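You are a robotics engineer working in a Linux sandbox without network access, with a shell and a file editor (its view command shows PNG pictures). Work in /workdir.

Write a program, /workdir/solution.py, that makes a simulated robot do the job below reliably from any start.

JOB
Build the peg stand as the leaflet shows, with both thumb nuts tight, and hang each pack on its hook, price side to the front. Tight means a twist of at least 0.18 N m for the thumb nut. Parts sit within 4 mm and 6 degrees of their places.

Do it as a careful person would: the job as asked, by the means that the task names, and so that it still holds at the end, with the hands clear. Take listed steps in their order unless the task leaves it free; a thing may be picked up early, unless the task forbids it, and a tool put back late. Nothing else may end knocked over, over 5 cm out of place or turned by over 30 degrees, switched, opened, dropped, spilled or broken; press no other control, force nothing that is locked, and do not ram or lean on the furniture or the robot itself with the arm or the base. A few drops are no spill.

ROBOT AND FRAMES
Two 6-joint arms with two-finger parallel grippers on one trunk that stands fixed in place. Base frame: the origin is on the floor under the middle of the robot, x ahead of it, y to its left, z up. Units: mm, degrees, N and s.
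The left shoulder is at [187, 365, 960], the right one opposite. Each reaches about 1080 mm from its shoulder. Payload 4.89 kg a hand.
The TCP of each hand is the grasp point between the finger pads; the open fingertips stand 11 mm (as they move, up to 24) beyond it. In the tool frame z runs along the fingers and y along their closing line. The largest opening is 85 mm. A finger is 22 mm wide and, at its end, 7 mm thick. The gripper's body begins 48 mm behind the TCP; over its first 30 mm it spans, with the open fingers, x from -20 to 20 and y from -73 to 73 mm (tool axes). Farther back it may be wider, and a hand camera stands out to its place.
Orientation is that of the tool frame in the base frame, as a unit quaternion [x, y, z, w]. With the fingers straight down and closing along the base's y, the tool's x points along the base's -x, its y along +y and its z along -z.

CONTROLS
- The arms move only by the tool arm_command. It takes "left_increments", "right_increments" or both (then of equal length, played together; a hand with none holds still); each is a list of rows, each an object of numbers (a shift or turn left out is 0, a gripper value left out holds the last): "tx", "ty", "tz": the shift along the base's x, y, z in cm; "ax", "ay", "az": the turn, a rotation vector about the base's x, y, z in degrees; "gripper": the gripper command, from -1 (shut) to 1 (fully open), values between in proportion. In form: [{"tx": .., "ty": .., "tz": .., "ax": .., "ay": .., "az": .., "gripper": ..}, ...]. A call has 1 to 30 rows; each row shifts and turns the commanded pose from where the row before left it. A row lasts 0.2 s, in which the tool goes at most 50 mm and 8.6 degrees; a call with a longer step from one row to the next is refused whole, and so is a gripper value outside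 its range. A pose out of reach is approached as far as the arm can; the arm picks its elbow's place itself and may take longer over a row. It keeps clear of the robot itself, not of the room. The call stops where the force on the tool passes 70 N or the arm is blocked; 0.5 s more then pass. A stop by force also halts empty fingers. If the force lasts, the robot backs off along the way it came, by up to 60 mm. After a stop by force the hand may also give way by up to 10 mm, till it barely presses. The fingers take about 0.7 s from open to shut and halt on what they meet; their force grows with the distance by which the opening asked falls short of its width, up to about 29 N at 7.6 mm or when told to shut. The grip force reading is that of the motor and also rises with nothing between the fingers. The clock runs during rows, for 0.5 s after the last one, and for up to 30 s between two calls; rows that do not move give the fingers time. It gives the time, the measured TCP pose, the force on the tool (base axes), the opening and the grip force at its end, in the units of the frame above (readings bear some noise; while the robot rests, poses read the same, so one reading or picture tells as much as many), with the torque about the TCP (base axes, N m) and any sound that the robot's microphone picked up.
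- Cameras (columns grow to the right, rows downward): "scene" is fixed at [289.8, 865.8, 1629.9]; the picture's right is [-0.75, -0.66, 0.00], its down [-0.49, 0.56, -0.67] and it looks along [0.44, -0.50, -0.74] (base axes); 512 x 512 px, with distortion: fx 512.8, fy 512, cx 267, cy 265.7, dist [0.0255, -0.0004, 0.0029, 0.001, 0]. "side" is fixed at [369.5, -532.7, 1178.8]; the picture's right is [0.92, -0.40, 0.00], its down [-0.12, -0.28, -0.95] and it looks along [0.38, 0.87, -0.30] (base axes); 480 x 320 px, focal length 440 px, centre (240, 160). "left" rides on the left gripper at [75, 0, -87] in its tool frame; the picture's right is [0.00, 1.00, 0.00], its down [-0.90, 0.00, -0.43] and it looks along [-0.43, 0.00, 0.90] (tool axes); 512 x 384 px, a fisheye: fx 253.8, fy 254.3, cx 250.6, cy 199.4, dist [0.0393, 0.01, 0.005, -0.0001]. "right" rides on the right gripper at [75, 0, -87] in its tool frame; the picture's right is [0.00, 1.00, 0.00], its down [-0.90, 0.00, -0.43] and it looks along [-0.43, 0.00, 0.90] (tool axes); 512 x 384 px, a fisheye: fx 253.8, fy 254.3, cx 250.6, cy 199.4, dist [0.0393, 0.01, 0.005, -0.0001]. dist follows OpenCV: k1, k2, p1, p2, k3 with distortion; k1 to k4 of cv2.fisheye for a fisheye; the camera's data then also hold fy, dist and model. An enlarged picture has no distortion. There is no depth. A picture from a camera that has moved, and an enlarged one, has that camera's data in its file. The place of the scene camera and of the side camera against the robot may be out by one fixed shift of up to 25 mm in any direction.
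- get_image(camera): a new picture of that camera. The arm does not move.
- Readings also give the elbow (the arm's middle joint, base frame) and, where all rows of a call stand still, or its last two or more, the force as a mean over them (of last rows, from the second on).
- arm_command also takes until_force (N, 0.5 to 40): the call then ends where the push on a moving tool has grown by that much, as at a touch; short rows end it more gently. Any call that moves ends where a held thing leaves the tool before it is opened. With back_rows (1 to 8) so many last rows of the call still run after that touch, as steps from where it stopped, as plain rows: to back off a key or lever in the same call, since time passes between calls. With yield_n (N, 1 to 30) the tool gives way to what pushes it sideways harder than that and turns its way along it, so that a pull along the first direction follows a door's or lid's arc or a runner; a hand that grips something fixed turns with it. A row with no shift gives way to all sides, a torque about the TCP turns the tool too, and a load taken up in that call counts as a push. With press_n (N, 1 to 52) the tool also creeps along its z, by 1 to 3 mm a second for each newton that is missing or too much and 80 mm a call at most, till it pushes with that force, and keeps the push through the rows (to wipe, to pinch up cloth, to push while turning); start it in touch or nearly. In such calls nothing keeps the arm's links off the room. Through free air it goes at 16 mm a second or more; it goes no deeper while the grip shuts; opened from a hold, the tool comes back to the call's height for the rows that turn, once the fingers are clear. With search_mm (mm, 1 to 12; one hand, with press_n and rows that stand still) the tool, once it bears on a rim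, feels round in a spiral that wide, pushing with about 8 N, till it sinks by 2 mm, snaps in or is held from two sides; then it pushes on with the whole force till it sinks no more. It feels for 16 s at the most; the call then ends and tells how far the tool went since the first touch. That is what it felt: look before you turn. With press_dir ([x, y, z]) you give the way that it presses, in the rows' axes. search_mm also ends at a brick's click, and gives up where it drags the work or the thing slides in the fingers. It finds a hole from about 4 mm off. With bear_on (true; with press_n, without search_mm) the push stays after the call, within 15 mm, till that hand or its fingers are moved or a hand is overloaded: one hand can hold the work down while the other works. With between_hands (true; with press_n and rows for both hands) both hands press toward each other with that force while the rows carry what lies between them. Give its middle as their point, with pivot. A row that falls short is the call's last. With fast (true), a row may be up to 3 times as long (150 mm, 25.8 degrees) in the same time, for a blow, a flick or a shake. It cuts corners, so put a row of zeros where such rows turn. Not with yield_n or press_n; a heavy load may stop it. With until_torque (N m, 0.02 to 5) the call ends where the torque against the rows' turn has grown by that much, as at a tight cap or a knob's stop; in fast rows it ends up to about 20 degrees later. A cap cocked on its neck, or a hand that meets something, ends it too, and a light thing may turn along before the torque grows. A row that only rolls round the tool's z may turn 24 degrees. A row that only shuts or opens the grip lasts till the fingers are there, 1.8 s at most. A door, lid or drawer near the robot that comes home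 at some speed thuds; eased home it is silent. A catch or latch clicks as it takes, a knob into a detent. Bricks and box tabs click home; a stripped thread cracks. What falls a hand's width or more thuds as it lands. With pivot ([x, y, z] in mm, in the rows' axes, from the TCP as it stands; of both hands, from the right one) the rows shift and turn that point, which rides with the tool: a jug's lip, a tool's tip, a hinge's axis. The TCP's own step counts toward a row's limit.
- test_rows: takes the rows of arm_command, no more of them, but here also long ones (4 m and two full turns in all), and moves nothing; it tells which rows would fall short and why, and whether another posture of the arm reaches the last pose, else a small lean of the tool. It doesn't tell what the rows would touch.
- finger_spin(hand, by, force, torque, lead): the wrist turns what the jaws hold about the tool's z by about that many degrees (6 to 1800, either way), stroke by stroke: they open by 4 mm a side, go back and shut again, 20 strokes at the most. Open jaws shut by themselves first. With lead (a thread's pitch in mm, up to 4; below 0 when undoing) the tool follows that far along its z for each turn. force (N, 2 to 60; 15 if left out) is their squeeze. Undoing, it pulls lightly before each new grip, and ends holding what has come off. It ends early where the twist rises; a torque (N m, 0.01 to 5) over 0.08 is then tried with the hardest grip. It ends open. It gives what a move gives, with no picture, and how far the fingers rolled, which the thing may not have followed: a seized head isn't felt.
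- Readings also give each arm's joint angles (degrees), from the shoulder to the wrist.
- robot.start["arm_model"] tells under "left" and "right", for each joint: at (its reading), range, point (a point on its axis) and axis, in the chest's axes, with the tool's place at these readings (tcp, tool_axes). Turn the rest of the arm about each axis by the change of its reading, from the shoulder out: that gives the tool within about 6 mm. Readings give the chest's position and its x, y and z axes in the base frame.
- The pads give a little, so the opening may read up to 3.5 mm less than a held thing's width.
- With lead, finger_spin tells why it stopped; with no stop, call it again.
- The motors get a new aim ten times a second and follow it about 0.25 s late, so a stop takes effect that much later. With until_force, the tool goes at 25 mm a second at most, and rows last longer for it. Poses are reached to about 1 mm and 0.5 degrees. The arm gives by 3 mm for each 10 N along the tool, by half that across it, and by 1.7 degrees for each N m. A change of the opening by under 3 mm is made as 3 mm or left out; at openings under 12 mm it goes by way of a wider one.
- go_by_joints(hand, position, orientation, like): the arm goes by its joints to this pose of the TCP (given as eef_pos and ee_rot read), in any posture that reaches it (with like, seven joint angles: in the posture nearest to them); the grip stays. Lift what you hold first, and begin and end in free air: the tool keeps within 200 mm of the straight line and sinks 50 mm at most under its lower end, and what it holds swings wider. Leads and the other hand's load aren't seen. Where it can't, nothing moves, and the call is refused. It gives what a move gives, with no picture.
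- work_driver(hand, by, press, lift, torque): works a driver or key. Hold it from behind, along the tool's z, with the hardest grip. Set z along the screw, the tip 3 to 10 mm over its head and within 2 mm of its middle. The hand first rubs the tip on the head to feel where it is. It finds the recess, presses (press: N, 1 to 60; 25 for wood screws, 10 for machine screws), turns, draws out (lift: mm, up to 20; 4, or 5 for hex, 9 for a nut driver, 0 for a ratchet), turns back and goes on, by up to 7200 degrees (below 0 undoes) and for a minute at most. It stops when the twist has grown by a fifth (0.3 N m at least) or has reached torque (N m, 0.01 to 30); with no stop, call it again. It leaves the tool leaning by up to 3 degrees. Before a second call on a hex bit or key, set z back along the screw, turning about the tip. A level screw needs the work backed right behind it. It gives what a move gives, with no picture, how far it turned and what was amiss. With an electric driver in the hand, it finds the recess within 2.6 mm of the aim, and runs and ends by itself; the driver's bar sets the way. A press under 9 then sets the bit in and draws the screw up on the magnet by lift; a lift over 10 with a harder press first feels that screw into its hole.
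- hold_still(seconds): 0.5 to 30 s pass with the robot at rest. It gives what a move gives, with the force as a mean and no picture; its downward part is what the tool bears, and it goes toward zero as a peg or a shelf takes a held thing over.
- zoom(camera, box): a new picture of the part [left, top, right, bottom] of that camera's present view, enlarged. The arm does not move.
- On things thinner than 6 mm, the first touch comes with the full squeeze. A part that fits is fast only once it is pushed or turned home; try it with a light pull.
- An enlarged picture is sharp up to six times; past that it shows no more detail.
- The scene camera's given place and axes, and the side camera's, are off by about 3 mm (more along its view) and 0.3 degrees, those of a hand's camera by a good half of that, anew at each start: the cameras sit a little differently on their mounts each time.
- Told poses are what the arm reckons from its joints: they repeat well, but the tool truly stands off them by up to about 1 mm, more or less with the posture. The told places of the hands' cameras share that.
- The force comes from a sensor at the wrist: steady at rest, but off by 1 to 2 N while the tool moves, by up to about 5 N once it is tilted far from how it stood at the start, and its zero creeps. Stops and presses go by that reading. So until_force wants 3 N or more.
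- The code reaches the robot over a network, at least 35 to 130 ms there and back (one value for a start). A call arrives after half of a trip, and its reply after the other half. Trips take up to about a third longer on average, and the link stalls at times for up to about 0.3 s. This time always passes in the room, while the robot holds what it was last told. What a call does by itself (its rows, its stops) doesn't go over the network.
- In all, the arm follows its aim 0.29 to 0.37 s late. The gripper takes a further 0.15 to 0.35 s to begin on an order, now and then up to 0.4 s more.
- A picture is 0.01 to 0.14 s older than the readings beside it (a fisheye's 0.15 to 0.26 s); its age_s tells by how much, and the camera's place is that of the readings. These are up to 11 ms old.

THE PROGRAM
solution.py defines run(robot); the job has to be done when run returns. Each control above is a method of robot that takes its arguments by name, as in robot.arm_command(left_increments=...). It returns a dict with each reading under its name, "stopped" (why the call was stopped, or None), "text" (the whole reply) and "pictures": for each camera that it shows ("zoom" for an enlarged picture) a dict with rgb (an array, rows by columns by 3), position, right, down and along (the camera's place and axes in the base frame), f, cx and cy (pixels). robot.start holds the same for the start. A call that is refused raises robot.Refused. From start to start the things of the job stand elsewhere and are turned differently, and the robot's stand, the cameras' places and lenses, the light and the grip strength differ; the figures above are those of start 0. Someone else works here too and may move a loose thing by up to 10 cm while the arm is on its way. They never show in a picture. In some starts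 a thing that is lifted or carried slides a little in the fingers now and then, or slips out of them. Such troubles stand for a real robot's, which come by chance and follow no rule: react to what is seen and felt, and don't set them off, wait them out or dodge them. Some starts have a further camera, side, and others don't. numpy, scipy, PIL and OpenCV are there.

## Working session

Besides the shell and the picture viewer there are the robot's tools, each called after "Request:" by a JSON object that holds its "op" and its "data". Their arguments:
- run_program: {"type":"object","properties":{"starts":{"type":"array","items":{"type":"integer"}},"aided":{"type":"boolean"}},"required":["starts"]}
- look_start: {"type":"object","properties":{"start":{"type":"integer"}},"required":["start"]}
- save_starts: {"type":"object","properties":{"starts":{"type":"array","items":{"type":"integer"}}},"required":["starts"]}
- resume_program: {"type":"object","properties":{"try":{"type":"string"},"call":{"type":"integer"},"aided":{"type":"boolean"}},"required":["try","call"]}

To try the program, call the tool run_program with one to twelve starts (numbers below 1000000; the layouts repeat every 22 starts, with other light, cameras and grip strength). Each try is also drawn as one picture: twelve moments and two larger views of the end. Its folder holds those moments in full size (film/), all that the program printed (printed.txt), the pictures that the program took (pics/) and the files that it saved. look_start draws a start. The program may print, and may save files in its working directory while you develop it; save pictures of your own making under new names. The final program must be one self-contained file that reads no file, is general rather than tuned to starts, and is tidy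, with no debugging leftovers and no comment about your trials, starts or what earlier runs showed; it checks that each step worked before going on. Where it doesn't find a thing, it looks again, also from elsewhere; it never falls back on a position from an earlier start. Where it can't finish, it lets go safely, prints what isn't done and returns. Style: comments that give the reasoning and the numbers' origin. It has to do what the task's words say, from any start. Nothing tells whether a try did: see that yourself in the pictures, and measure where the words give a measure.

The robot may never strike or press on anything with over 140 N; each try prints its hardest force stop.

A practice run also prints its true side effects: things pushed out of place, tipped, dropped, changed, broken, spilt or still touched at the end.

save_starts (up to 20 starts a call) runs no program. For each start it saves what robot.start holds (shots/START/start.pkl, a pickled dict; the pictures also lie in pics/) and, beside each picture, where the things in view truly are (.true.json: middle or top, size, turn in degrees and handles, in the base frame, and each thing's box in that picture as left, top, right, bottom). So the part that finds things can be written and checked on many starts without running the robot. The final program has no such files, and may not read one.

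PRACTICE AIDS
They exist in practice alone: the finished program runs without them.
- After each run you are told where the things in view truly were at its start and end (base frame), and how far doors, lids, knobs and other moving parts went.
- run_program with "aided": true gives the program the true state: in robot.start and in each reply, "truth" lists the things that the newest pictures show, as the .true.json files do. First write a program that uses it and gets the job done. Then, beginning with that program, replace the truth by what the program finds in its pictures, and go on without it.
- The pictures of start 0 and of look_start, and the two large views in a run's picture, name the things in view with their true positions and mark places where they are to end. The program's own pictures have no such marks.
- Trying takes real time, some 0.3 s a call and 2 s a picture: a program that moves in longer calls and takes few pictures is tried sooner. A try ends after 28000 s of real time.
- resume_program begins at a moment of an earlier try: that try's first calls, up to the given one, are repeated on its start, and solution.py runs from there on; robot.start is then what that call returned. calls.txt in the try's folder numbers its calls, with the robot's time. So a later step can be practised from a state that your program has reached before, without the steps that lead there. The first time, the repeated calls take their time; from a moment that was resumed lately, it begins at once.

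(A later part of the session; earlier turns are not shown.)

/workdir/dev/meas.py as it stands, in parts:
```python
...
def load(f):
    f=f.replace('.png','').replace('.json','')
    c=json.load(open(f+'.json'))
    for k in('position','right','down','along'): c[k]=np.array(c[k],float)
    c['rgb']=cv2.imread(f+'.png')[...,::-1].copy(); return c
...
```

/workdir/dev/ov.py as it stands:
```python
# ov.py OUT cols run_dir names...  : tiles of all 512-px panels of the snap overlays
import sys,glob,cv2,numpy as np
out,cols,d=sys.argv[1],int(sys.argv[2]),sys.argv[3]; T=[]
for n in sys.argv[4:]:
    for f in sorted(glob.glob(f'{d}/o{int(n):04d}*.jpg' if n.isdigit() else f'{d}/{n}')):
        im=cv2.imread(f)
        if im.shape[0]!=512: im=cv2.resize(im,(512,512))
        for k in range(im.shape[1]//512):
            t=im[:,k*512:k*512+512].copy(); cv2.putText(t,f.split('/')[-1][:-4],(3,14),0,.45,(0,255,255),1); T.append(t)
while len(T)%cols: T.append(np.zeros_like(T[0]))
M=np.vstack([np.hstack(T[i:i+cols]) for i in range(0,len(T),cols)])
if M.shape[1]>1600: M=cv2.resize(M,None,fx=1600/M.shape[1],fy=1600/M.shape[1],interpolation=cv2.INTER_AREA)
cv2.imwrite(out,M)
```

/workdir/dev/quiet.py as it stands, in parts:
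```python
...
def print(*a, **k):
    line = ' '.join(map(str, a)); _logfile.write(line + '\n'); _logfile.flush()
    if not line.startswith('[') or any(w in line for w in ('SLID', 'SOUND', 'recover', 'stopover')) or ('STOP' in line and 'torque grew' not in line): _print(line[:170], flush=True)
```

```bash
cd /workdir && sed -n 270,510p src/70_job.py; cat dev/log.py dev/quiet.py
```

```text
        still_there = fit([view], [Body(body.shape, body.pose)], others=self.bodies(body))
        log('hover', still_there, err(body))  #dev
        snap('hover', [view], [body], self.bodies())  #dev
        if still_there < 0.25:
            self.loose[kind] = []
            raise Trouble(f"the {kind.name} is no longer where it was")
        pose = body.pose @ grasp.pose
        arm.move(pose @ shift(0, 0, -BACK_OFF + 15))
        if arm.feel(pose, force=5):
            raise Trouble(f"the fingers met something on their way to the {kind.name}")
        width = arm.grip(0)
        log('gripped', width, pose)  #dev
        if not grasp.width - max(1, grasp.width / 10) < width < grasp.width + 2:
            raise Trouble(f"the fingers did not close on the {kind.name}")
        way = self.way_out(body, arm.aim)
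        self.loose[kind].remove(body)
        arm.load, self.origin = Body(body.shape, inverse(arm.pose) @ body.pose), body.pose
        arm.move(*way, step=6)

    def clear_spots(self, body):
        """Poses in which a lying body could lie before the foot, well within the arm's reach."""
        up = min(np.vstack([np.eye(3), -np.eye(3)]), key=lambda way: -way @ body.pose[2, :3])
        if up[2]:
            return []
        flat = inverse(frame(body.shape.middle, up, np.cross(up, Z)))
        flat = raised(flat, -apply(flat, body.shape.skin)[:, 2].min())
        spots = [self.foot.pose @ shift(-163, aside, 0) @ flat for aside in (-40, 60, -140, 140)]
        return [pose for pose in spots if all(
            other.gap(apply(pose, body.shape.skin), 9) > 4 for other in self.bodies(body))]

    def fetch(self, seat):
        """Take a part so that it can go into the seat. One that lies too far off or askew is
        first laid down nearer, and a pack on its face is hung up backward and then turned."""
        kind = seat.kind
        for _ in range(4):
            body, views = self.locate(seat)
            grasp = self.choose_grasp(body, kind, seat.way_in())
            if grasp is not None:
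                return self.take(body, kind, grasp, views)
            backward = [pose @ turn(Z, 180) for pose in seat.way_in()]
            ways = [backward] * (kind.shape is PACK)
            for way in ways + [[raised(pose, 70), pose] for pose in self.clear_spots(body)]:
                grasp = self.choose_grasp(body, kind, way)
                if grasp is not None:
                    log('stopover', way[-1], grasp.pose)  #dev
                    self.take(body, kind, grasp, views)
                    if way is backward:
                        self.hang(way)
                    else:
                        self.set_down(way[-1])
                    self.loose[kind].append(self.let_go())
                    break
            else:
                break
        raise Trouble(f"the hand cannot take the {kind.name} as it lies")

    # -- building in

    def holding_at(self, pose):
        """The tool's pose that brings its load to this one."""
        return pose @ inverse(self.arm.load.pose)

    def lower_into(self, seat):
        """Lower the load into its seat. Where it stands on a rim, try again a little aside."""
        arm = self.arm
        self.travel(self.holding_at(seat.way_in()[0]))
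        self.call_helper()
        self.measure_load(seat.mouth)
        arm.move(self.holding_at(raised(seat.where(), seat.entry + 5)), step=15)
        self.measure_load(seat.mouth)
        for miss in [(0, 0)] + [radius * np.array([np.cos(angle), np.sin(angle)])
                                for radius in (1, 2) for angle in np.radians(range(0, 360, 60))]:
            target = shift(*miss, 0) @ seat.where()
            arm.move(self.holding_at(raised(target, seat.entry + 3)), step=10)
            touched = arm.feel(self.holding_at(raised(target, -4)), force=5, step=2.5)
            short = (arm.pose @ arm.load.pose)[2, 3] - target[2, 3]
            log('peck', np.array(miss, float), touched, short, arm.reading('wrist_force'))  #dev
            if not touched:
                raise Trouble(f"the {seat.name} meets nothing where it should sit")
            if short < seat.play:
                return
        raise Trouble(f"the {seat.name} does not go home")

    def hang(self, way):
        """Thread the held pack onto a prong."""
        arm, hole = self.arm, (0, 0, -30)
        self.travel(self.holding_at(shift(0.8 * (place(way[0]) - place(way[1]))) @ way[0]))
        self.call_helper()
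        self.measure_load(hole)
        for _ in range(3):
            arm.move(self.holding_at(way[0]), step=10)
            self.measure_load(hole)
            arm.move(self.holding_at(way[0]), step=10)
            if not arm.feel(*map(self.holding_at, way[1:-1]), force=4, step=2.5):
                self.measure_load(hole)
                arm.move(self.holding_at(way[-1]), step=2)
                return
        raise Trouble("the pack does not go onto the prong")

    def set_down(self, pose):
        self.travel(self.holding_at(raised(pose, 70)))
        self.arm.feel(self.holding_at(raised(pose, -12)), force=4)

    def let_go(self):
        arm = self.arm
        body = Body(arm.load.shape, arm.pose @ arm.load.pose, (2, 2, 2, 2, 2, 3))
        arm.grip(arm.grasp.opening)
        arm.load = None
        arm.move(arm.aim @ shift(0, 0, -BACK_OFF), step=12)
        self.park(self.helper)
        return body

    def check(self, seat):
        """Measure the part in a seat; tell if it is well within the 4 mm and 6 degrees allowed."""
        part = seat.part = seat.part.loosened(1.5, 1.5, 1, 1, 1, 2)
        views = self.inspect(part)
        seen = self.measure(part, views, 8)
        off = step_between(seat.where(), part.pose)
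        if seat.kind is NUTS:       # anywhere on the thread and turned any way
            off[2], off[5] = off[2] - np.clip(off[2], -NUT_TRAVEL, 0), 0
        log('check', seat.name, seen, off, err(part))  #dev
        snap('check', views, [part], self.bodies())  #dev
        seat.stale = False
        return seen and np.linalg.norm(off[:3]) < 3.2 and np.linalg.norm(off[3:]) < 4.5

    def twist(self, count):
        """The torque with which the hand turns clockwise, as the mean of some readings."""
        readings = [self.arm.reading("torque")[2]]
        for _ in range(count - 1):
            self.arm.send([{}])
            readings.append(self.arm.reading("torque")[2])
        return np.mean(readings)

    def tighten(self, seat):
        """Turn the nut down in strokes over the whole range of the wrist, then in small steps
        till the twist that the wrist holds is half again as much as is asked."""
        arm, nut, grasp = self.arm, seat.part, GRASPS[NUT][0]
        pose = shift(place(nut.pose)) @ grasp.pose
        lowest = (raised(seat.where(), -NUT_TRAVEL) @ grasp.pose)[2, 3]
        self.travel(raised(pose, 30), 38)
        if arm.feel(pose, force=5):
            raise Trouble("the fingers met something on their way to the nut")
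        zero, twist = self.twist(5), 0
        for _ in range(12):
            arm.roll(165 - arm.joints[-1])
            width = arm.grip(0)
            if abs(width - grasp.width) > 2:
                raise Trouble("the fingers did not close on the thumb nut")
            while twist < 0.28 and arm.joints[-1] > -160:
                left = arm.joints[-1] + 165
                if twist < 0.06 and arm.roll(-left, min(left * PITCH / 360, arm.aim[2, 3] - lowest),
                                             until_torque=0.1):
                    break
                # A stop by torque relaxes the wrist, and the twist then grows by 0.01 a degree.
                arm.roll(-np.clip((0.31 - twist) / 0.012, 3, 12))
                twist = self.twist(3) - zero
                log('  more', arm.joints[-1], twist)  #dev
            log('stroke', width, arm.joints[-1], place(arm.pose), arm.reading('wrist_force'))  #dev
            arm.grip(38)
            if twist >= 0.28:
                break
        arm.move(raised(arm.aim, BACK_OFF), step=20)
        nut.pose = raised(seat.where(), -NUT_TRAVEL)
        for other in self.seats:        # the twist swings the rail and the other post a little
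            other.stale = other.part is not None
        if twist < 0.28:
            raise Trouble(f"the {seat.name} does not get tight")

    def fill(self, seat):
        for base in seat.base:
            if base.stale:
                self.check(base)
        if seat.part is None:
            if self.arm.load is None:
                self.fetch(seat)
            if seat.kind.shape is PACK:
                self.hang(seat.way_in())
            else:
                self.lower_into(seat)
            seat.part = self.let_go()
            if not self.check(seat):
                self.loose[seat.kind].append(seat.part)
                seat.part = None
                raise Trouble(f"the {seat.name} does not sit right")
        if seat.kind is NUTS:
            self.tighten(seat)
        seat.done = True

    # -- when something goes wrong

    def recover(self):
        """Bring the hand into free air, with its load if it still has one."""
        arm = self.arm
        arm.send([{}] * 3)
        arm.resync()
        log('recover', arm.pose, arm.opening, arm.load is not None, [(t['name'][-8:], t['centre'], t['yaw'], t['tilt']) for t in self.link.readings.get('truth') or [] if 'yaw' in t and _NAMES.get(id(arm.load and arm.load.shape), '-') in t['name']])  #dev
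        if arm.load is not None and arm.opening < arm.grasp.width - max(1, arm.grasp.width / 10):
            arm.load = None         # it may have struck other parts as it fell
            self.loose = {kind: [] for kind in SUPPLY}
        if arm.load is not None:
            arm.move(*self.way_out(Body(arm.load.shape, arm.pose @ arm.load.pose), arm.aim), step=6)
        elif arm.grasp is not None:
            arm.grip(arm.grasp.opening)
            arm.move(arm.aim @ shift(0, 0, -BACK_OFF), step=12)
        self.park(self.helper)

    def put_back(self):
        if self.arm.load is not None:
            self.set_down(self.origin)
            self.let_go()
            self.loose = {kind: [] for kind in SUPPLY}

    def build(self):
        for seat in self.seats:
            for attempt in range(6 * seat.ready):
                try:
                    if attempt % 2 == 0:
                        self.put_back()
                    self.fill(seat)
                    checkpoint(self)  #dev
                    break
                except Trouble as trouble:
                    print(f"{seat.name}: {trouble}")
                    self.recover()
                    checkpoint(self)  #dev
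            self.put_back()


def run(robot):
    job = Job(robot)
    job.prepare()
    checkpoint(job)  #dev
    job.build()
    job.park(job.arm)
    print("not done:", [seat.name for seat in job.seats if not seat.done])


# ---- dev logging
import time as _time
_DEV = {'link': None, 'calls': 0, 'n': 0}
np.set_printoptions(precision=1, suppress=True, linewidth=200)
def _fmt(a):
    if isinstance(a, (float, np.floating)): return f'{a:.2f}'
    if isinstance(a, np.ndarray) and a.shape == (4, 4):
        return f"{place(a)}r{Rotation.from_matrix(a[:3,:3]).as_rotvec(degrees=True)}"
    return str(a)
def log(*a):
    link = _DEV['link']
    t = link.readings.get('clock', 0) if link else 0
    print(f"[{_DEV['calls']} {t:.0f}s]", *map(_fmt, a), flush=True)
_call = Link.call
def _logged_call(self, control, **arguments):
    _DEV['link'] = self; _DEV['calls'] += 1
    reply = _call(self, control, **arguments)
    if reply.get('stopped') and 'as much as was asked' not in reply['stopped']: log('STOP', reply['stopped'][:200])
    for line in reply.get('text', '').splitlines():
        if any(w in line.lower() for w in ('sound', 'thud', 'click', 'crack', 'microphone')): log('SOUND', line[:200])
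    return reply
Link.call = _logged_call
_NAMES = {id(POST): 'post', id(RAIL): 'rail', id(NUT): 'nut', id(HOOK): 'hook', id(PACK): 'pack', id(FOOT): 'foot'}
def err(body):
    link = _DEV['link']; T = [t for t in (link.readings.get('truth') or []) if _NAMES[id(body.shape)] in t['name'].split() and 'centre' in t] if link else []
    if not T: return f'{body.middle} s{body.support:.2f}'
    t = min(T, key=lambda t: np.linalg.norm(body.middle - t['centre']))
    return f"{body.middle} s{body.support:.2f} err{body.at(*_MID.get(id(body.shape), body.shape.middle)) - t['centre']}"
def snap(name, views, bodies, others=()):
    ims = []
    for v in views:
        im = (255 * (v.rgb / 255.) ** 0.65).astype(np.uint8)
        for b in bodies:
            loc, n = v.edges(b, [o for o in (*bodies, *others) if o is not b], 6)
            for p in v.project(apply(b.pose, loc)):
                cv2.circle(im, tuple(np.round(p * 16).astype(int)), 10, (0, 255, 0), -1, cv2.LINE_AA, 4)
        ims.append(cv2.copyMakeBorder(im, 0, 512 - im.shape[0], 0, 512 - im.shape[1], cv2.BORDER_CONSTANT))
    import pickle
    pack = lambda b: (_NAMES.get(id(b.shape)) or b.shape.opening, b.pose, b.guess, b.slack, b.pivot)
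    pickle.dump(dict(views=[(v.told, v.focal, v.mount.pose, v.mount.grey, [pack(b) for b in v.blockers]) for v in views], bodies=[pack(b) for b in bodies], others=[pack(b) for b in others if b not in bodies],
                     truth=_DEV['link'].readings.get('truth')), open(f"o{_DEV['calls']:04d}_{name.replace(' ', '_')}.pkl", 'wb'))
    if ims: cv2.imwrite(f"o{_DEV['calls']:04d}_{name.replace(' ', '_')}.jpg", np.hstack(ims)[..., ::-1])
def checkpoint(job):
    import pickle
    st = dict(foot=job.foot.pose, mounts=[(a.mount.pose, a.mount.grey) for a in (job.arm, job.helper)], model=job.link.readings['arm_model'], order=job.order,
              loose=[(k.name, b.pose, b.slack) for k, bs in job.loose.items() for b in bs], seats={s.name: (s.part.pose, s.done) for s in job.seats if s.part is not None})
    pickle.dump(st, open(f"state{_DEV['calls']:04d}.pkl", 'wb')); log('checkpoint')
_hand_shape = hand_shape
def hand_shape(opening):
    shape = _hand_shape(opening); shape.opening = opening
    return shape
_MID = {id(POST): (0, 0, 105.5), id(NUT): (0, 0, 9)}
def restore(robot, blob, calls):
    import pickle, base64
    st = pickle.loads(base64.b64decode(blob)); _DEV['calls'] = calls
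    robot.start['arm_model'] = st['model']
    job = Job(robot); _DEV['link'] = job.link
    job.foot = Body(FOOT, st['foot']); job.order = st['order']; job.seats = plan_stand(job.foot, job.order); job.surveys = 1
    for a, (p, g) in zip((job.arm, job.helper), st['mounts']): a.mount.pose, a.mount.grey = p, g
    for name, pose, slack in st['loose']:
        k = [k for k in job.loose if k.name == name][0]; job.loose[k].append(Body(k.shape, pose, slack))
    for s in job.seats:
        if s.name in st['seats']: s.part, s.done = Body(s.kind.shape, st['seats'][s.name][0]), st['seats'][s.name][1]
    return job
# dev: the full log goes to log.txt; printed.txt gets only what is notable
_logfile = open('log.txt', 'w')
_print = print
def print(*a, **k):
    line = ' '.join(map(str, a)); _logfile.write(line + '\n'); _logfile.flush()
    if not line.startswith('[') or any(w in line for w in ('SLID', 'SOUND', 'recover', 'stopover')) or ('STOP' in line and 'torque grew' not in line): _print(line[:170], flush=True)
```

```bash
cd /workdir && ls runs/018_start0 | head -30; grep -E "stroke|more|peck|check " runs/018_start0/log.txt | cut -c1-170
```

```text
calls.txt
film
film.png
log.txt
o0049_inspect.jpg
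o0049_inspect.pkl
o0051_hover.jpg
o0051_hover.pkl
o0059_helper.jpg
o0059_helper.pkl
o0061_hand.jpg
o0061_hand.pkl
o0064_hand.jpg
o0064_hand.pkl
o0073_check.jpg
o0073_check.pkl
o0077_inspect.jpg
o0077_inspect.pkl
o0079_hover.jpg
o0079_hover.pkl
o0086_helper.jpg
o0086_helper.pkl
o0088_hand.jpg
o0088_hand.pkl
o0091_hand.jpg
o0091_hand.pkl
o0100_check.jpg
o0100_check.pkl
o0104_inspect.jpg
o0104_inspect.pkl
[66 135s] peck [0. 0.] True 1.64 [ 0.1 -0.3  0.5]
[73 150s] check left post True [-0.2 -0.4  0.2  0.   0.  -0.4] [859.8 499.7 860.1] s0.70 err[-0.2 -0.3  0.7]
[93 190s] peck [0. 0.] True 1.50 [ 0.4 -0.6  0.4]
[100 205s] check right post True [-0.3  0.1  0.4 -0.  -0.   0.1] [859.7 240.2 860.3] s0.66 err[-0.3  0.2  0.9]
[121 250s] peck [0. 0.] True 0.97 [ 0.1  0.2 -1.6]
[128 265s] check rail True [ 0.1  0.2  1.7 -0.2 -0.7 -0. ] [859.7 370.2 944.2] s0.66 err[-0.3  0.2  2.2]
[148 304s] peck [0. 0.] True 2.10 [0.3 0.  0.6]
[155 318s] check left thumb nut True [ 0.1  0.5  1.  -0.3 -0.   0. ] [860.  500.2 971. ] s0.56 err[-0.   0.2  1. ]
[164 336s] stroke 30.00 -165.40 [859.7 499.8 989.6] [-0.3 -0.2  2.2]
[168 347s] stroke 29.60 -165.10 [859.9 499.7 988.1] [ 0.  -0.1 -0.2]
[172 358s] stroke 29.60 -165.10 [859.5 500.1 986.6] [-0.2 -0.6  0.1]
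[176 369s] stroke 30.00 -165.10 [859.9 500.  985.2] [-0.4  0.1 -0.2]
[180 380s] stroke 29.20 -164.90 [859.9 500.  983.9] [ 0.1 -0.3  0.5]
[184 393s] stroke 29.60 -165.10 [859.7 499.6 982.6] [0.1 0.1 2.7]
[191 406s]   more -32.70 0.14
[194 409s]   more -44.70 0.15
[197 412s]   more -56.60 0.21
[200 415s]   more -64.30 0.30
[200 415s] stroke 30.00 -64.30 [859.6 500.3 981.5] [ 0.1 -0.3 -0.2]
[206 426s] check right post True [ 0.4 -0.3  0.7 -0.1 -0.1  1.4] [860.4 240.1 860.5] s0.63 err[0.4 0.1 1.2]
[210 434s] check rail True [-0.4  0.   1.2  0.  -0.9 -0.3] [859.5 370.  943.7] s0.66 err[-0.5  0.   1.7]
[230 474s] peck [0. 0.] True 1.55 [-0.2 -0.1  0.5]
[237 488s] check right thumb nut True [-0.1 -0.3  1.1  0.  -0.   0. ] [860.2 240.  971.1] s0.60 err[0.2 0.  1.1]
[246 506s] stroke 29.60 -164.80 [860.3 239.7 990.5] [ 0.1 -0.2 -0.1]
[250 516s] stroke 30.00 -165.00 [860.4 239.7 988.5] [ 0.   0.1 -0.1]
[254 527s] stroke 29.20 -164.80 [860.4 239.8 987.4] [ 0.1 -0.1  0. ]
[258 538s] stroke 29.60 -164.80 [860.3 240.  986.6] [-0.2 -0.3 -0.4]
[262 548s] stroke 30.00 -164.80 [860.3 239.8 985.2] [-0.1 -0.2  2.7]
[266 559s] stroke 29.60 -165.60 [860.2 239.8 983.7] [-0.6 -0.3  3.3]
[273 572s]   more -35.70 0.16
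[276 575s]   more -47.40 0.29
[276 575s] stroke 29.60 -47.40 [860.1 240.  982.3] [-0.5  0.   0.1]
[282 586s] check rail True [ 0.1 -0.1  1.   0.  -1.1 -0.3] [859.9 369.8 943.5] s0.68 err[-0.1 -0.2  1.5]
[314 667s] peck [0. 0.] True 1.81 [-0.1 -0.4  1.6]
[321 684s] check left hook True [-0.2  0.1  1.  -0.  -0.6  0. ] [826.5 445.1 943.9] s0.73 err[-0.5  0.1  0.9]
[341 728s] peck [0. 0.] True 1.29 [ 0.8 -0.4  0.9]
[348 742s] check middle hook True [-0.2 -0.9  1.2 -0.  -0.5 -0.2] [826.2 369.2 944.1] s0.70 err[0.2 0.2 1.1]
[368 788s] peck [0. 0.] True 0.97 [ 0.2 -0.5  1.4]
[375 802s] check right hook True [-0.1 -0.4  1.  -0.1 -0.6 -0.1] [826.1 294.5 943.8] s0.70 err[ 0.1 -0.5  0.8]
[405 864s] check orange pack True [-0.1 -0.7  0.4  0.9 -0.1  0.1] [826.4 445.  886.2] s0.64 err[ 0.4 -0.   0.2]
[435 928s] check green pack True [-0.3  0.3  0.4 -0.5 -0.   0.5] [825.9 369.1 886.4] s0.64 err[-0.1  0.1  0.4]
[465 990s] check blue pack True [ 0.2  1.1  0.6 -1.   0.  -0.1] [826.3 294.8 886.3] s0.61 err[ 0.3 -0.2  0.3]
```

```bash
cd /workdir && grep -vE "stroke|more|checkpoint|helper" runs/018_start6/log.txt | cut -c1-200 | head -120
```

```text
[16 22s] foot [859.7 366.6 747.7]r[ 0.  0. -0.] 0.77
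[16 22s] stock post [709.5 696.5 853. ] s0.64 err[-0.5 -3.5 -0.4]; [708.1 607.4 857.1] s0.67 err[-1.9 -2.6  3.7];
[16 22s] stock orange pack [933.8  67.4 759.5] s0.84 err[-1.2 -3.6 -0.5];
[16 22s] stock green pack [851.4 -21.8 802.6] s0.77 err[-0.6 -2.8 -2.4];
[16 22s] stock blue pack [858.6 151.7 805.5] s0.80 err[ 0.6 -3.3  0.5];
[16 22s] stock rail [664.8 361.9 761.4] s0.75 err[-0.2 -3.1  0.4];
[16 22s] stock thumb nut [699.  120.9 755.2] s0.74 err[-0.1 -3.1 -1.8]; [706.7  27.9 756.4] s0.70 err[-0.3 -3.1 -0.6];
[42 84s] calibrated 13 [859.8 369.6 748.7]r[0. 0. 0.] 0.65 [ 2.1 -1.5 -3.5]r[-0.3  0.   0. ]
[45 89s] order [(('orange', 'green', 'blue'), 0.55), (('orange', 'blue', 'green'), 0.0)]
[49 96s] inspected left post [709.2 609.4 854.4] s0.61 err[-0.8 -0.6  1.1] 0.96
[51 99s] hover 0.75 [709.3 609.4 854.4] s0.67 err[-0.7 -0.6  1.1]
[54 106s] gripped 16.00 [709.4 609.5 918. ]r[  -0.6 -179.9    0.1]
[61 116s] in hand  [ 0.2 -0.3 -0.3] 0.68 [ 0.3 -0.5 -0.4] 0.69 [858.9 500.1 924.7] s0.68 err[-1.1 -0.9  0.4]
[64 119s] in hand  [ 0.2 -0.2  0.1] 0.67 [ 0.2 -0.6  0.1] 0.67 [858.5 500.3 899.4] s0.67 err[-0.5 -0.7  1. ]
[66 125s] peck [0. 0.] True 1.41 [ 0.1 -0.4  0.8]
[73 140s] check left post True [-0.9  0.1  0.7 -0.   0.2 -0.4] [859.2 499.6 860.3] s0.65 err[-0.8 -0.4  0.9]
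[77 148s] inspected right post [709.4 699.3 854.2] s0.64 err[-0.6 -0.7  0.8] 0.97
[79 151s] hover 0.76 [709.5 699.3 854.1] s0.67 err[-0.5 -0.7  0.8]
[82 158s] gripped 16.00 [709.7 699.3 917.7]r[  -1.3 -179.8    0.1]
[88 169s] in hand  [ 0.1 -0.4 -0.5] 0.73 [-1.2 -0.3 -0. ] 0.77 [859.3 239.6 924.5] s0.73 err[-0.7 -0.4  1.2]
[91 172s] in hand  [-0.4  0.1  0.2] 0.79 [ 0.3  6.4 -0.3] 0.77 [859.5 239.7 899.5] s0.79 err[ 0.5 -0.3  0.1]
[93 178s] peck [0. 0.] True 0.94 [-0.1  0.2  1. ]
[100 193s] check right post True [-1.2  0.   0.9  0.1  0.2 -0.6] [858.9 239.4 860.5] s0.61 err[-1.  -0.6  1.1]
[104 201s] inspected rail [664.6 364.4 762.3] s0.81 err[-0.4 -0.6  1.3] 0.99
[106 206s] hover 0.83 [664.8 364.3 762.2] s0.82 err[-0.2 -0.7  1.2]
[109 213s] gripped 6.00 [664.7 364.3 779.1]r[-119.7  134.4   -0.1]
[115 225s] in hand  [-0.8  0.1 -0.1] 0.69 [-0.8 -0.  -0.1] 0.69 [ 859.2  370.  1007.4] s0.69 err[ 0.2 -0.   0.4]
[118 228s] in hand  [-0.3  0.2  0. ] 0.67 [-0.3  0.2  0. ] 0.67 [859.4 370.3 982.8] s0.67 err[0.4 0.3 0.8]
[120 234s] peck [0. 0.] True 0.59 [-0.1  0.2 -1.5]
[127 249s] check rail True [ 0.3 -0.6  1.  -0.2 -0.7 -0.1] [859.6 368.9 943.2] s0.75 err[-0.4 -1.1  1.2]
[131 257s] inspected left thumb nut [698.9 123.7 757.5] s0.61 err[-0.2 -0.3  0.5] 0.98
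[133 260s] hover 0.53 [698.9 123.6 757.5] s0.58 err[-0.1 -0.4  0.5]
[136 268s] gripped 29.90 [698.8 123.6 777.3]r[  0.7 180.    0. ]
[142 280s] in hand  [ 0.1 -1.   0.5] 0.43 [  3.3  -2.8 -27.9] 0.38 [ 858.8  499.4 1004.7] s0.43 err[-0.2 -0.6  1.7]
[145 283s] in hand  [0.3 0.1 0.1] 0.44 [0.3 0.2 1. ] 0.43 [858.7 499.2 978.6] s0.44 err[-1.3 -0.8  1.6]
[147 287s] peck [0. 0.] True 2.05 [0.2 0.6 1.2]
[154 302s] check left thumb nut True [ 0.4 -0.2  1.4 -0.2  0.2  0. ] [860.1 499.4 971.2] s0.61 err[ 0.1 -0.6  1.2]
[187 381s] STOP stopped in row 10 (left hand): the torque grew by the amount asked; the commanded pose is now the measured one
[208 407s] check right post True [ 0.9 -0.2  1.  -0.1 -0.2  4.4] [860.4 239.4 860.5] s0.59 err[ 0.4 -0.6  1.1]
[212 415s] check rail True [-0.  -0.2  1.2 -0.1 -1.  -0.3] [859.6 369.4 943.4] s0.76 err[-0.4 -0.6  1.4]
[216 423s] inspected right thumb nut [706.8  30.6 757.3] s0.62 err[-0.2 -0.4  0.3] 0.98
[218 426s] hover 0.53 [706.7  30.6 757.3] s0.59 err[-0.3 -0.4  0.3]
[221 433s] gripped 29.90 [706.7  30.6 777.1]r[  -0.6 -180.     0. ]
[227 444s] in hand  [ 0.3 -1.5 -0.1] 0.42 [-0.6 -0.7 -3.3] 0.37 [ 861.1  239.7 1004.9] s0.42 err[-0.9 -0.3  1.9]
[230 448s] in hand  [ 0.1 -0.1  0.2] 0.43 [-0.   0.1  0.2] 0.44 [860.8 239.6 979. ] s0.43 err[-1.2 -0.4  2. ]
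[232 452s] peck [0. 0.] True 2.64 [0.2 0.6 1.5]
[239 466s] check right thumb nut True [-0.1  0.6  1.2  0.   0.1  0. ] [860.  240.1 970.9] s0.62 err[ 0.  -0.9  0.9]
[272 544s] STOP stopped in row 10 (left hand): the torque grew by the amount asked; the commanded pose is now the measured one
[284 561s] check rail True [ 0.8 -0.5  1.1 -0.  -1.  -0.2] [860.4 369.1 943.3] s0.75 err[-0.6 -0.9  1.3]
[296 577s] stock orange pack [934.4  70.3 762.6] s0.91 err[-0.6 -0.7  2.6];
[296 577s] stock green pack [848.8 -19.  805.7] s0.76 err[-0.2  0.   0.7];
[296 577s] stock blue pack [861.6 154.4 809.4] s0.79 err[ 0.6 -0.6  4.4];
[296 577s] stock hook [861.1 596.3 780.5] s0.63 err[ 0.1  1.3 -0.5]; [860.9 669.3 784.8] s0.59 err[-0.1 -0.7  3.8]; [852.8 153.6 774.8] s0.40 err[  -8.2 -441.4   -6.2];
[300 606s] inspected left hook [860.4 594.8 782.6] s0.51 err[-0.6 -0.2  1.6] 0.98
[302 610s] hover 0.51 [860.7 594.7 782.4] s0.52 err[-0.3 -0.3  1.4]
[305 616s] gripped 2.40 [889.6 594.7 818.9]r[126.9 127.3   0.8]
[311 628s] in hand  [ 0.   0.1 -0.4] 0.73 [ 1.1  0.  -2.7] 0.72 [ 826.2  443.3 1004.1] s0.73 err[-0.8 -0.7  1.1]
[314 631s] in hand  [ 0.1  0.2 -0.1] 0.76 [ 0.1  0.2 -0.1] 0.76 [826.  443.7 979.4] s0.76 err[-1.  -0.3  1.4]
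[316 638s] peck [0. 0.] True 1.50 [0.  0.6 2. ]
[323 654s] check left hook True [-0.6 -0.4  1.3 -0.1 -0.2 -0.1] [826.3 443.7 944.1] s0.73 err[-0.7 -0.3  1.1]
[327 662s] inspected middle hook [852.6 148.4 769.6] s0.22 err[  25.6 -295.6 -173.4] 0.66
middle hook: the hook is no longer where it was
[328 664s] recover [830.5 161.7 895.7]r[ 26.9 153.   -5.9] 16.80 False []
[343 685s] stock orange pack [934.1  70.  762.8] s0.86 err[-0.9 -1.   2.8];
[343 685s] stock green pack [846.4 -19.7 805. ] s0.55 err[-2.6 -0.7  0. ];
[343 685s] stock blue pack [863.6 154.2 808.8] s0.70 err[ 2.6 -0.8  3.8];
[343 685s] stock hook [861.5 744.8 779.6] s0.62 err[ 0.5 -0.2 -1.4]; [881.   95.7 773.7] s0.59 err[  54.  -348.3 -169.3];
[347 716s] inspected middle hook [883.4  90.6 761.9] s0.20 err[  56.4 -353.4 -181.1] 0.90
middle hook: the hook is no longer where it was
[348 718s] recover [829.7 114.1 884.6]r[ 24.3 138.   -8.7] 16.80 False []
[363 739s] stock orange pack [934.   70.2 763.1] s0.83 err[-1.  -0.8  3.1];
[363 739s] stock green pack [849.8 -19.5 803.8] s0.72 err[ 0.8 -0.5 -1.2];
[363 739s] stock blue pack [861.7 154.4 808.8] s0.78 err[ 0.7 -0.6  3.8];
[363 739s] stock hook [863.6 669.3 777.1] s0.65 err[ 2.6 -0.7 -3.9]; [1054.5  586.7  775.2] s0.53 err[193.5 -83.3  -5.8];
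[367 778s] inspected middle hook [860.8 669.4 782.4] s0.48 err[-0.2 -0.6  1.4] 0.98
[369 782s] hover 0.49 [860.9 669.4 782.3] s0.49 err[-0.1 -0.6  1.3]
[372 788s] gripped 2.40 [890.1 669.4 818.6]r[127.2 127.3   0.2]
[378 800s] in hand  [-0.  -0.1 -0. ] 0.73 [ 1.8 -0.2 -3.6] 0.65 [ 826.   368.9 1003.2] s0.73 err[ 0.  -1.1  1.2]
[381 804s] in hand  [ 0.2  0.  -0.1] 0.70 [ 1.   0.  -1.8] 0.69 [826.5 369.  978.7] s0.70 err[-0.5 -1.   0.7]
[383 810s] peck [0. 0.] True 1.72 [0.6 0.6 1.5]
[390 827s] check middle hook True [-0.4 -0.1  1.4 -0.1 -0.3 -0.1] [826.5 369.1 944.1] s0.70 err[-0.5 -0.9  1.1]
[394 835s] inspected right hook [1046.2  591.8  779.9] s0.14 err[ 185.2 -153.2   -1.1] 0.98
right hook: the hook is no longer where it was
[395 837s] recover [1032.3  594.4  895.8]r[ 27.  152.9  -6. ] 16.80 False []
[410 858s] stock orange pack [935.   70.3 761.6] s0.91 err[-0.  -0.7  1.6];
[410 858s] stock green pack [850.8 -19.9 805.6] s0.84 err[ 1.8 -0.9  0.6];
[410 858s] stock blue pack [861.5 154.4 810.8] s0.82 err[ 0.5 -0.6  5.8];
[410 858s] stock hook [1148.4  478.4  785.2] s0.53 err[ 321.4   34.4 -157.8];
[414 895s] inspected right hook [1135.1  465.4  790.9] s0.22 err[ 308.1   21.4 -152.1] 0.98
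right hook: the hook is no longer where it was
[415 897s] recover [1068.1  508.2  935.6]r[ 24.5 138.   -8.5] 16.80 False []
[430 918s] stock orange pack [933.8  70.  762.8] s0.87 err[-1.2 -1.   2.8];
[430 918s] stock green pack [849.  -19.6 803.4] s0.61 err[ 0.  -0.6 -1.6];
[430 918s] stock blue pack [863.3 154.2 808.9] s0.70 err[ 2.3 -0.8  3.9];
[430 918s] stock hook [861.9 744.8 780.3] s0.62 err[ 0.9 -0.2 -0.7];
[434 957s] inspected right hook [861.2 744.8 781.5] s0.48 err[ 0.2 -0.2  0.5] 0.98
[436 962s] hover 0.37 [860.9 744.5 782.3] s0.45 err[-0.1 -0.5  1.3]
[439 969s] gripped 2.40 [889.9 744.4 818.7]r[-127.   126.9   -0.3]
[445 982s] in hand  [0.1 0.  0.2] 0.63 [-1.2 -0.3  3.3] 0.62 [ 825.3  293.7 1003.1] s0.63 err[-0.7 -0.3  1.1]
[448 985s] in hand  [-0.  -0.2 -0. ] 0.61 [ 1.  -0.4 -1.7] 0.60 [825.8 294.2 978.3] s0.61 err[-0.2 -0.8  0.3]
[450 992s] peck [0. 0.] True 1.57 [0.1 0.9 2.3]
[457 1006s] check right hook True [-0.5  0.3  1.4  0.1 -0.4 -0. ] [826.3 294.4 944.1] s0.70 err[ 0.3 -0.6  1.1]
[461 1016s] inspected orange pack [934.4  70.5 760.7] s0.78 err[-0.6 -0.5  0.7] 0.96
[461 1016s] stopover [740.8 329.5 759.7]r[ 0. 90.  0.] [-27.5   0.  -67.1]r[ 0. 70.  0.]
[463 1019s] hover 0.79 [934.2  70.5 760.8] s0.79 err[-0.8 -0.5  0.8]
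[466 1026s] gripped 40.00 [911.1  71.  788.3]r[  1.7 160.   -0.4]
[476 1053s] inspected orange pack [697.3 329.7 760.4] s0.79 err[-0.7 -0.3  0.4] 0.92
[478 1057s] hover 0.72 [697.1 329.7 760.6] s0.77 err[-0.9 -0.3  0.6]
[481 1064s] gripped 40.00 [692.2 329.7 788.1]r[  -0.1 -160.1   -0.1]
[487 1077s] in hand  [-1.  -0.2 -0.3] 0.73 [-1.1 -0.2 -0.3] 0.73 [758.9 442.4 897.3] s0.73 err[-1.1 -0.6  0.3]
[490 1080s] in hand  [-0.1 -0.   0.1] 0.73 [-0.1 -0.   0.1] 0.73 [771.9 443.4 895.9] s0.73 err[-1.1 -0.6  0.9]
[494 1088s] in hand  [-0.3 -0.5  0.3] 0.69 [-0.3 -0.5  0.3] 0.69 [825.9 443.8 890.1] s0.69 err[-1.1 -0.2  1.1]
[502 1106s] check orange pack True [ 0.1 -0.5  0.9  0.3 -0.1  0.3] [826.3 443.4 887. ] s0.69 err[-0.7 -0.6  1. ]
[506 1115s] inspected green pack [849.1 -19.7 804.7] s0.65 err[ 0.1 -0.7 -0.3] 0.75
[508 1118s] hover 0.78 [849.  -19.7 804.5] s0.70 err[-0.  -0.7 -0.5]
[511 1125s] gripped 2.00 [841.5 -39.2 868.4]r[123.9 123.9   7.2]
[517 1140s] in hand  [ 0.6 -0.1  0.1] 0.80 [ 1.5 -0.6 -0.5] 0.80 [758.9 369.6 895.9] s0.80 err[-0.1 -0.4 -0.1]
[520 1144s] in hand  [ 0.1 -0.2 -0. ] 0.85 [ 0.3 -0.3 -0.1] 0.85 [771.5 370.  896.1] s0.85 err[-0.5 -0.   0.1]
[524 1151s] in hand  [ 0.   0.  -0.1] 0.84 [ 0.4 -0.1 -0.4] 0.84 [825.9 369.7 889.6] s0.84 err[-0.1 -0.3 -0.4]
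[532 1168s] check green pack True [-0.2  0.1  0.6 -0.1  0.1 -0.1] [826.1 369.1 886.6] s0.74 err[ 0.1 -0.9  0.6]
```

```bash
cd /workdir && python3 dev/ov.py /tmp/a.png 2 runs/018_start6 506 508 520 532; grep -E "stock|inspected" runs/018_start6/log.txt | tail -3 | cut -c1-200; ls shots; cat dev/tools.py; python3 - <<'E'
import json,glob
for s in range(12):
    fs=glob.glob(f'/workdir/shots/{s}/pics/*scene.true.json')+glob.glob(f'/workdir/shots/{s}/*scene*.true.json')
    if not fs: continue
    T=json.load(open(fs[0]))
    T=T if isinstance(T,list) else T.get('things',T)
    print(s,[(t['name'][-14:],[round(v) for v in t['centre']],t.get('yaw'),t.get('tilt')) for t in T if 'pack' in t['name'] and 'centre' in t])
E
```

```text
[476 1053s] inspected orange pack [697.3 329.7 760.4] s0.79 err[-0.7 -0.3  0.4] 0.92
[506 1115s] inspected green pack [849.1 -19.7 804.7] s0.65 err[ 0.1 -0.7 -0.3] 0.75
[536 1177s] inspected blue pack [862.2 154.2 806.6] s0.53 err[ 1.2 -0.8  1.6] 0.99
0
1
10
11
2
3
4
5
6
7
8
9
import json,glob,sys,os
_src=''.join(open(f).read() for f in sorted(glob.glob('/workdir/src/*.py')))
exec(compile(_src,'src','exec'),globals())
np.set_printoptions(precision=2,suppress=True,linewidth=170)
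def loadpic(f):
    f=f.replace('.png','').replace('.json','')
    c=json.load(open(f+'.json')); c['rgb']=cv2.imread(f+'.png')[...,::-1].copy(); return c
MOUNT_T=frame((75,0,-87),(-0.4312,0,0.9023),np.array([-0.9023,0,-0.4312]))
def loadview(f,mount=None,opening=None):
    v=View(loadpic(f),mount or Mount()); v.name=f
    v.tool=v.told@inverse(MOUNT_T)
    if opening is not None: v.blockers=[Body(hand_shape(opening),v.tool)]
    return v
def overlay(v,bodies,k=1.5,gamma=0.65,others=()):
    im=cv2.resize((255*(v.rgb/255.)**gamma).astype(np.uint8),None,fx=k,fy=k,interpolation=cv2.INTER_CUBIC)
    for b in bodies:
        loc,n=v.edges(b,[o for o in (*bodies,*others) if o is not b],6)
        for p in v.project(apply(b.pose,loc)):
            cv2.circle(im,tuple(np.round(((p+.5)*k-.5)*16).astype(int)),12,(0,255,0),-1,cv2.LINE_AA,4)
    return im
def sheet(ims,out,cols=3):
    h=max(i.shape[0] for i in ims);w=max(i.shape[1] for i in ims); rows=-(-len(ims)//cols)
    M=np.zeros((h*rows,w*cols,3),np.uint8)
    for k,i in enumerate(ims): M[k//cols*h:k//cols*h+i.shape[0],k%cols*w:k%cols*w+i.shape[1]]=i
    cv2.imwrite(out,M[...,::-1])
def show(p): return f"{place(p)} r{Rotation.from_matrix(p[:3,:3]).as_rotvec(degrees=True)}"
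def calib010(s):
    fs=sorted(glob.glob(f'/workdir/runs/010_start{s}/pics/*_zoom.png'))
    m=Mount(); V=[loadview(f,m,85) for f in fs[3:16]]
    foot=Body(FOOT,shift(860,370,749),(2,2,2,.2,.2,1)); fit(V,[foot],[m],reach=14)
    return m,foot,fs
def wire(v,body,im,k=1,col=(255,255,0)):
    for so in body.shape.solids:
        c=np.array(list(itertools.product((-1,1),repeat=3)))
        for i in range(8):
            for j in range(i):
                if np.abs(c[i]-c[j]).sum()==2:
                    pts=apply(body.pose@so.pose,np.linspace(c[i],c[j],8)*so.half)
                    if (apply(inverse(v.pose),pts)[:,2]<5).any(): continue
                    p=((v.project(pts)+.5)*k-.5)
                    cv2.polylines(im,[np.round(p*16).astype(np.int32)],False,col,1,cv2.LINE_AA,4)
    return im
def survey011(s):
    fs=sorted(glob.glob(f'/workdir/runs/011_start{s}/pics/*_zoom.png')); m=Mount()
    V=[loadview(f,m,85) for f in fs]
    T=json.load(open(f'/workdir/runs/011_start{s}/truth.json'))
    return m,V,T
def setgrey(m,V):
    sh,px=V[0].pixels_of(apply(shift(860,370,749),grid(range(-50,10,5),range(-100,101,10),[6])))
    g=np.median(V[0].rgb[px],axis=0); m.grey=g/g.mean()
def log(*a): pass
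def snap(*a): pass
def err(*a): return ''
import pickle
SH=dict(post=POST,rail=RAIL,nut=NUT,hook=HOOK,pack=PACK,foot=FOOT)
def unpack(t):
    b=Body(SH[t[0]] if t[0] in SH else hand_shape(t[0]),t[1],t[3],t[4]); b.guess=t[2]; return b
@functools.lru_cache(None)
def picindex(d): return [(f,json.load(open(f))) for f in sorted(glob.glob(d+'/pics/*.json'))]
def replay(f):
    """views, bodies, others, truth of a snap() pickle"""
    S=pickle.load(open(f.replace('.jpg','.pkl'),'rb')); V=[]; d=os.path.dirname(f)
    for told,focal,mp,grey,bl in S['views']:
        c=[g for g,j in picindex(d) if 'position' in j and np.abs(np.array(j['position'])-told[:3,3]).max()<.02 and abs(j['f']-focal[0])<.5 and np.abs(np.array(j['along'])-told[:3,2]).max()<2e-3]
        m=Mount(); m.pose=mp; m.grey=grey; v=View(loadpic(c[-1]),m,[unpack(b) for b in bl]); v.name=c[-1]; V.append(v)
    return V,[unpack(b) for b in S['bodies']],[unpack(b) for b in S['others']],S['truth']
def terr(b,T):
    nm=[k for k in SH if SH[k] is b.shape][0]; c=[np.array(t['centre']) for t in T or [] if nm in t['name'].split()]
    return b.middle-min(c,key=lambda c:np.linalg.norm(c-b.middle)) if c else None
0 [('a infuser pack', [855, 68, 805], -90.0, 0), ('e stopper pack', [855, -19, 805], -90.0, 0), ('il pourer pack', [855, 155, 805], -90.0, 0)]
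1 [('a infuser pack', [858, 68, 805], -90.0, 3), ('e stopper pack', [899, -22, 760], -90.0, 92), ('il pourer pack', [897, 162, 763], 91.0, 104)]
2 [('a infuser pack', [855, 68, 805], -90.0, 0), ('e stopper pack', [855, -19, 805], -90.0, 0), ('il pourer pack', [855, 155, 805], -90.0, 0)]
3 [('a infuser pack', [855, 68, 805], -90.0, 0), ('e stopper pack', [855, -19, 805], -90.0, 0), ('il pourer pack', [855, 155, 805], -90.0, 0)]
4 [('a infuser pack', [855, 68, 805], -90.0, 0), ('e stopper pack', [855, -19, 805], -90.0, 0), ('il pourer pack', [855, 155, 805], -90.0, 0)]
5 [('a infuser pack', [855, 68, 805], -90.0, 0), ('e stopper pack', [855, -19, 805], -90.0, 0), ('il pourer pack', [855, 155, 805], -90.0, 0)]
6 [('a infuser pack', [935, 71, 760], -91.0, 90), ('e stopper pack', [852, -19, 805], -90.0, 3), ('il pourer pack', [858, 155, 805], -90.0, 3)]
7 [('a infuser pack', [855, 68, 805], -90.0, 0), ('e stopper pack', [855, -19, 805], -90.0, 0), ('il pourer pack', [855, 155, 805], -90.0, 0)]
8 [('a infuser pack', [855, 68, 805], -90.0, 0), ('e stopper pack', [855, -19, 805], -90.0, 0), ('il pourer pack', [855, 155, 805], -90.0, 0)]
9 [('a infuser pack', [855, 68, 805], -90.0, 0), ('e stopper pack', [855, -19, 805], -90.0, 0), ('il pourer pack', [855, 155, 805], -90.0, 0)]
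10 [('a infuser pack', [855, 68, 805], -90.0, 0), ('e stopper pack', [855, -19, 805], -90.0, 0), ('il pourer pack', [855, 155, 805], -90.0, 0)]
11 [('a infuser pack', [855, 68, 805], -90.0, 0), ('e stopper pack', [855, -19, 805], -90.0, 0), ('il pourer pack', [855, 155, 805], -90.0, 0)]
```

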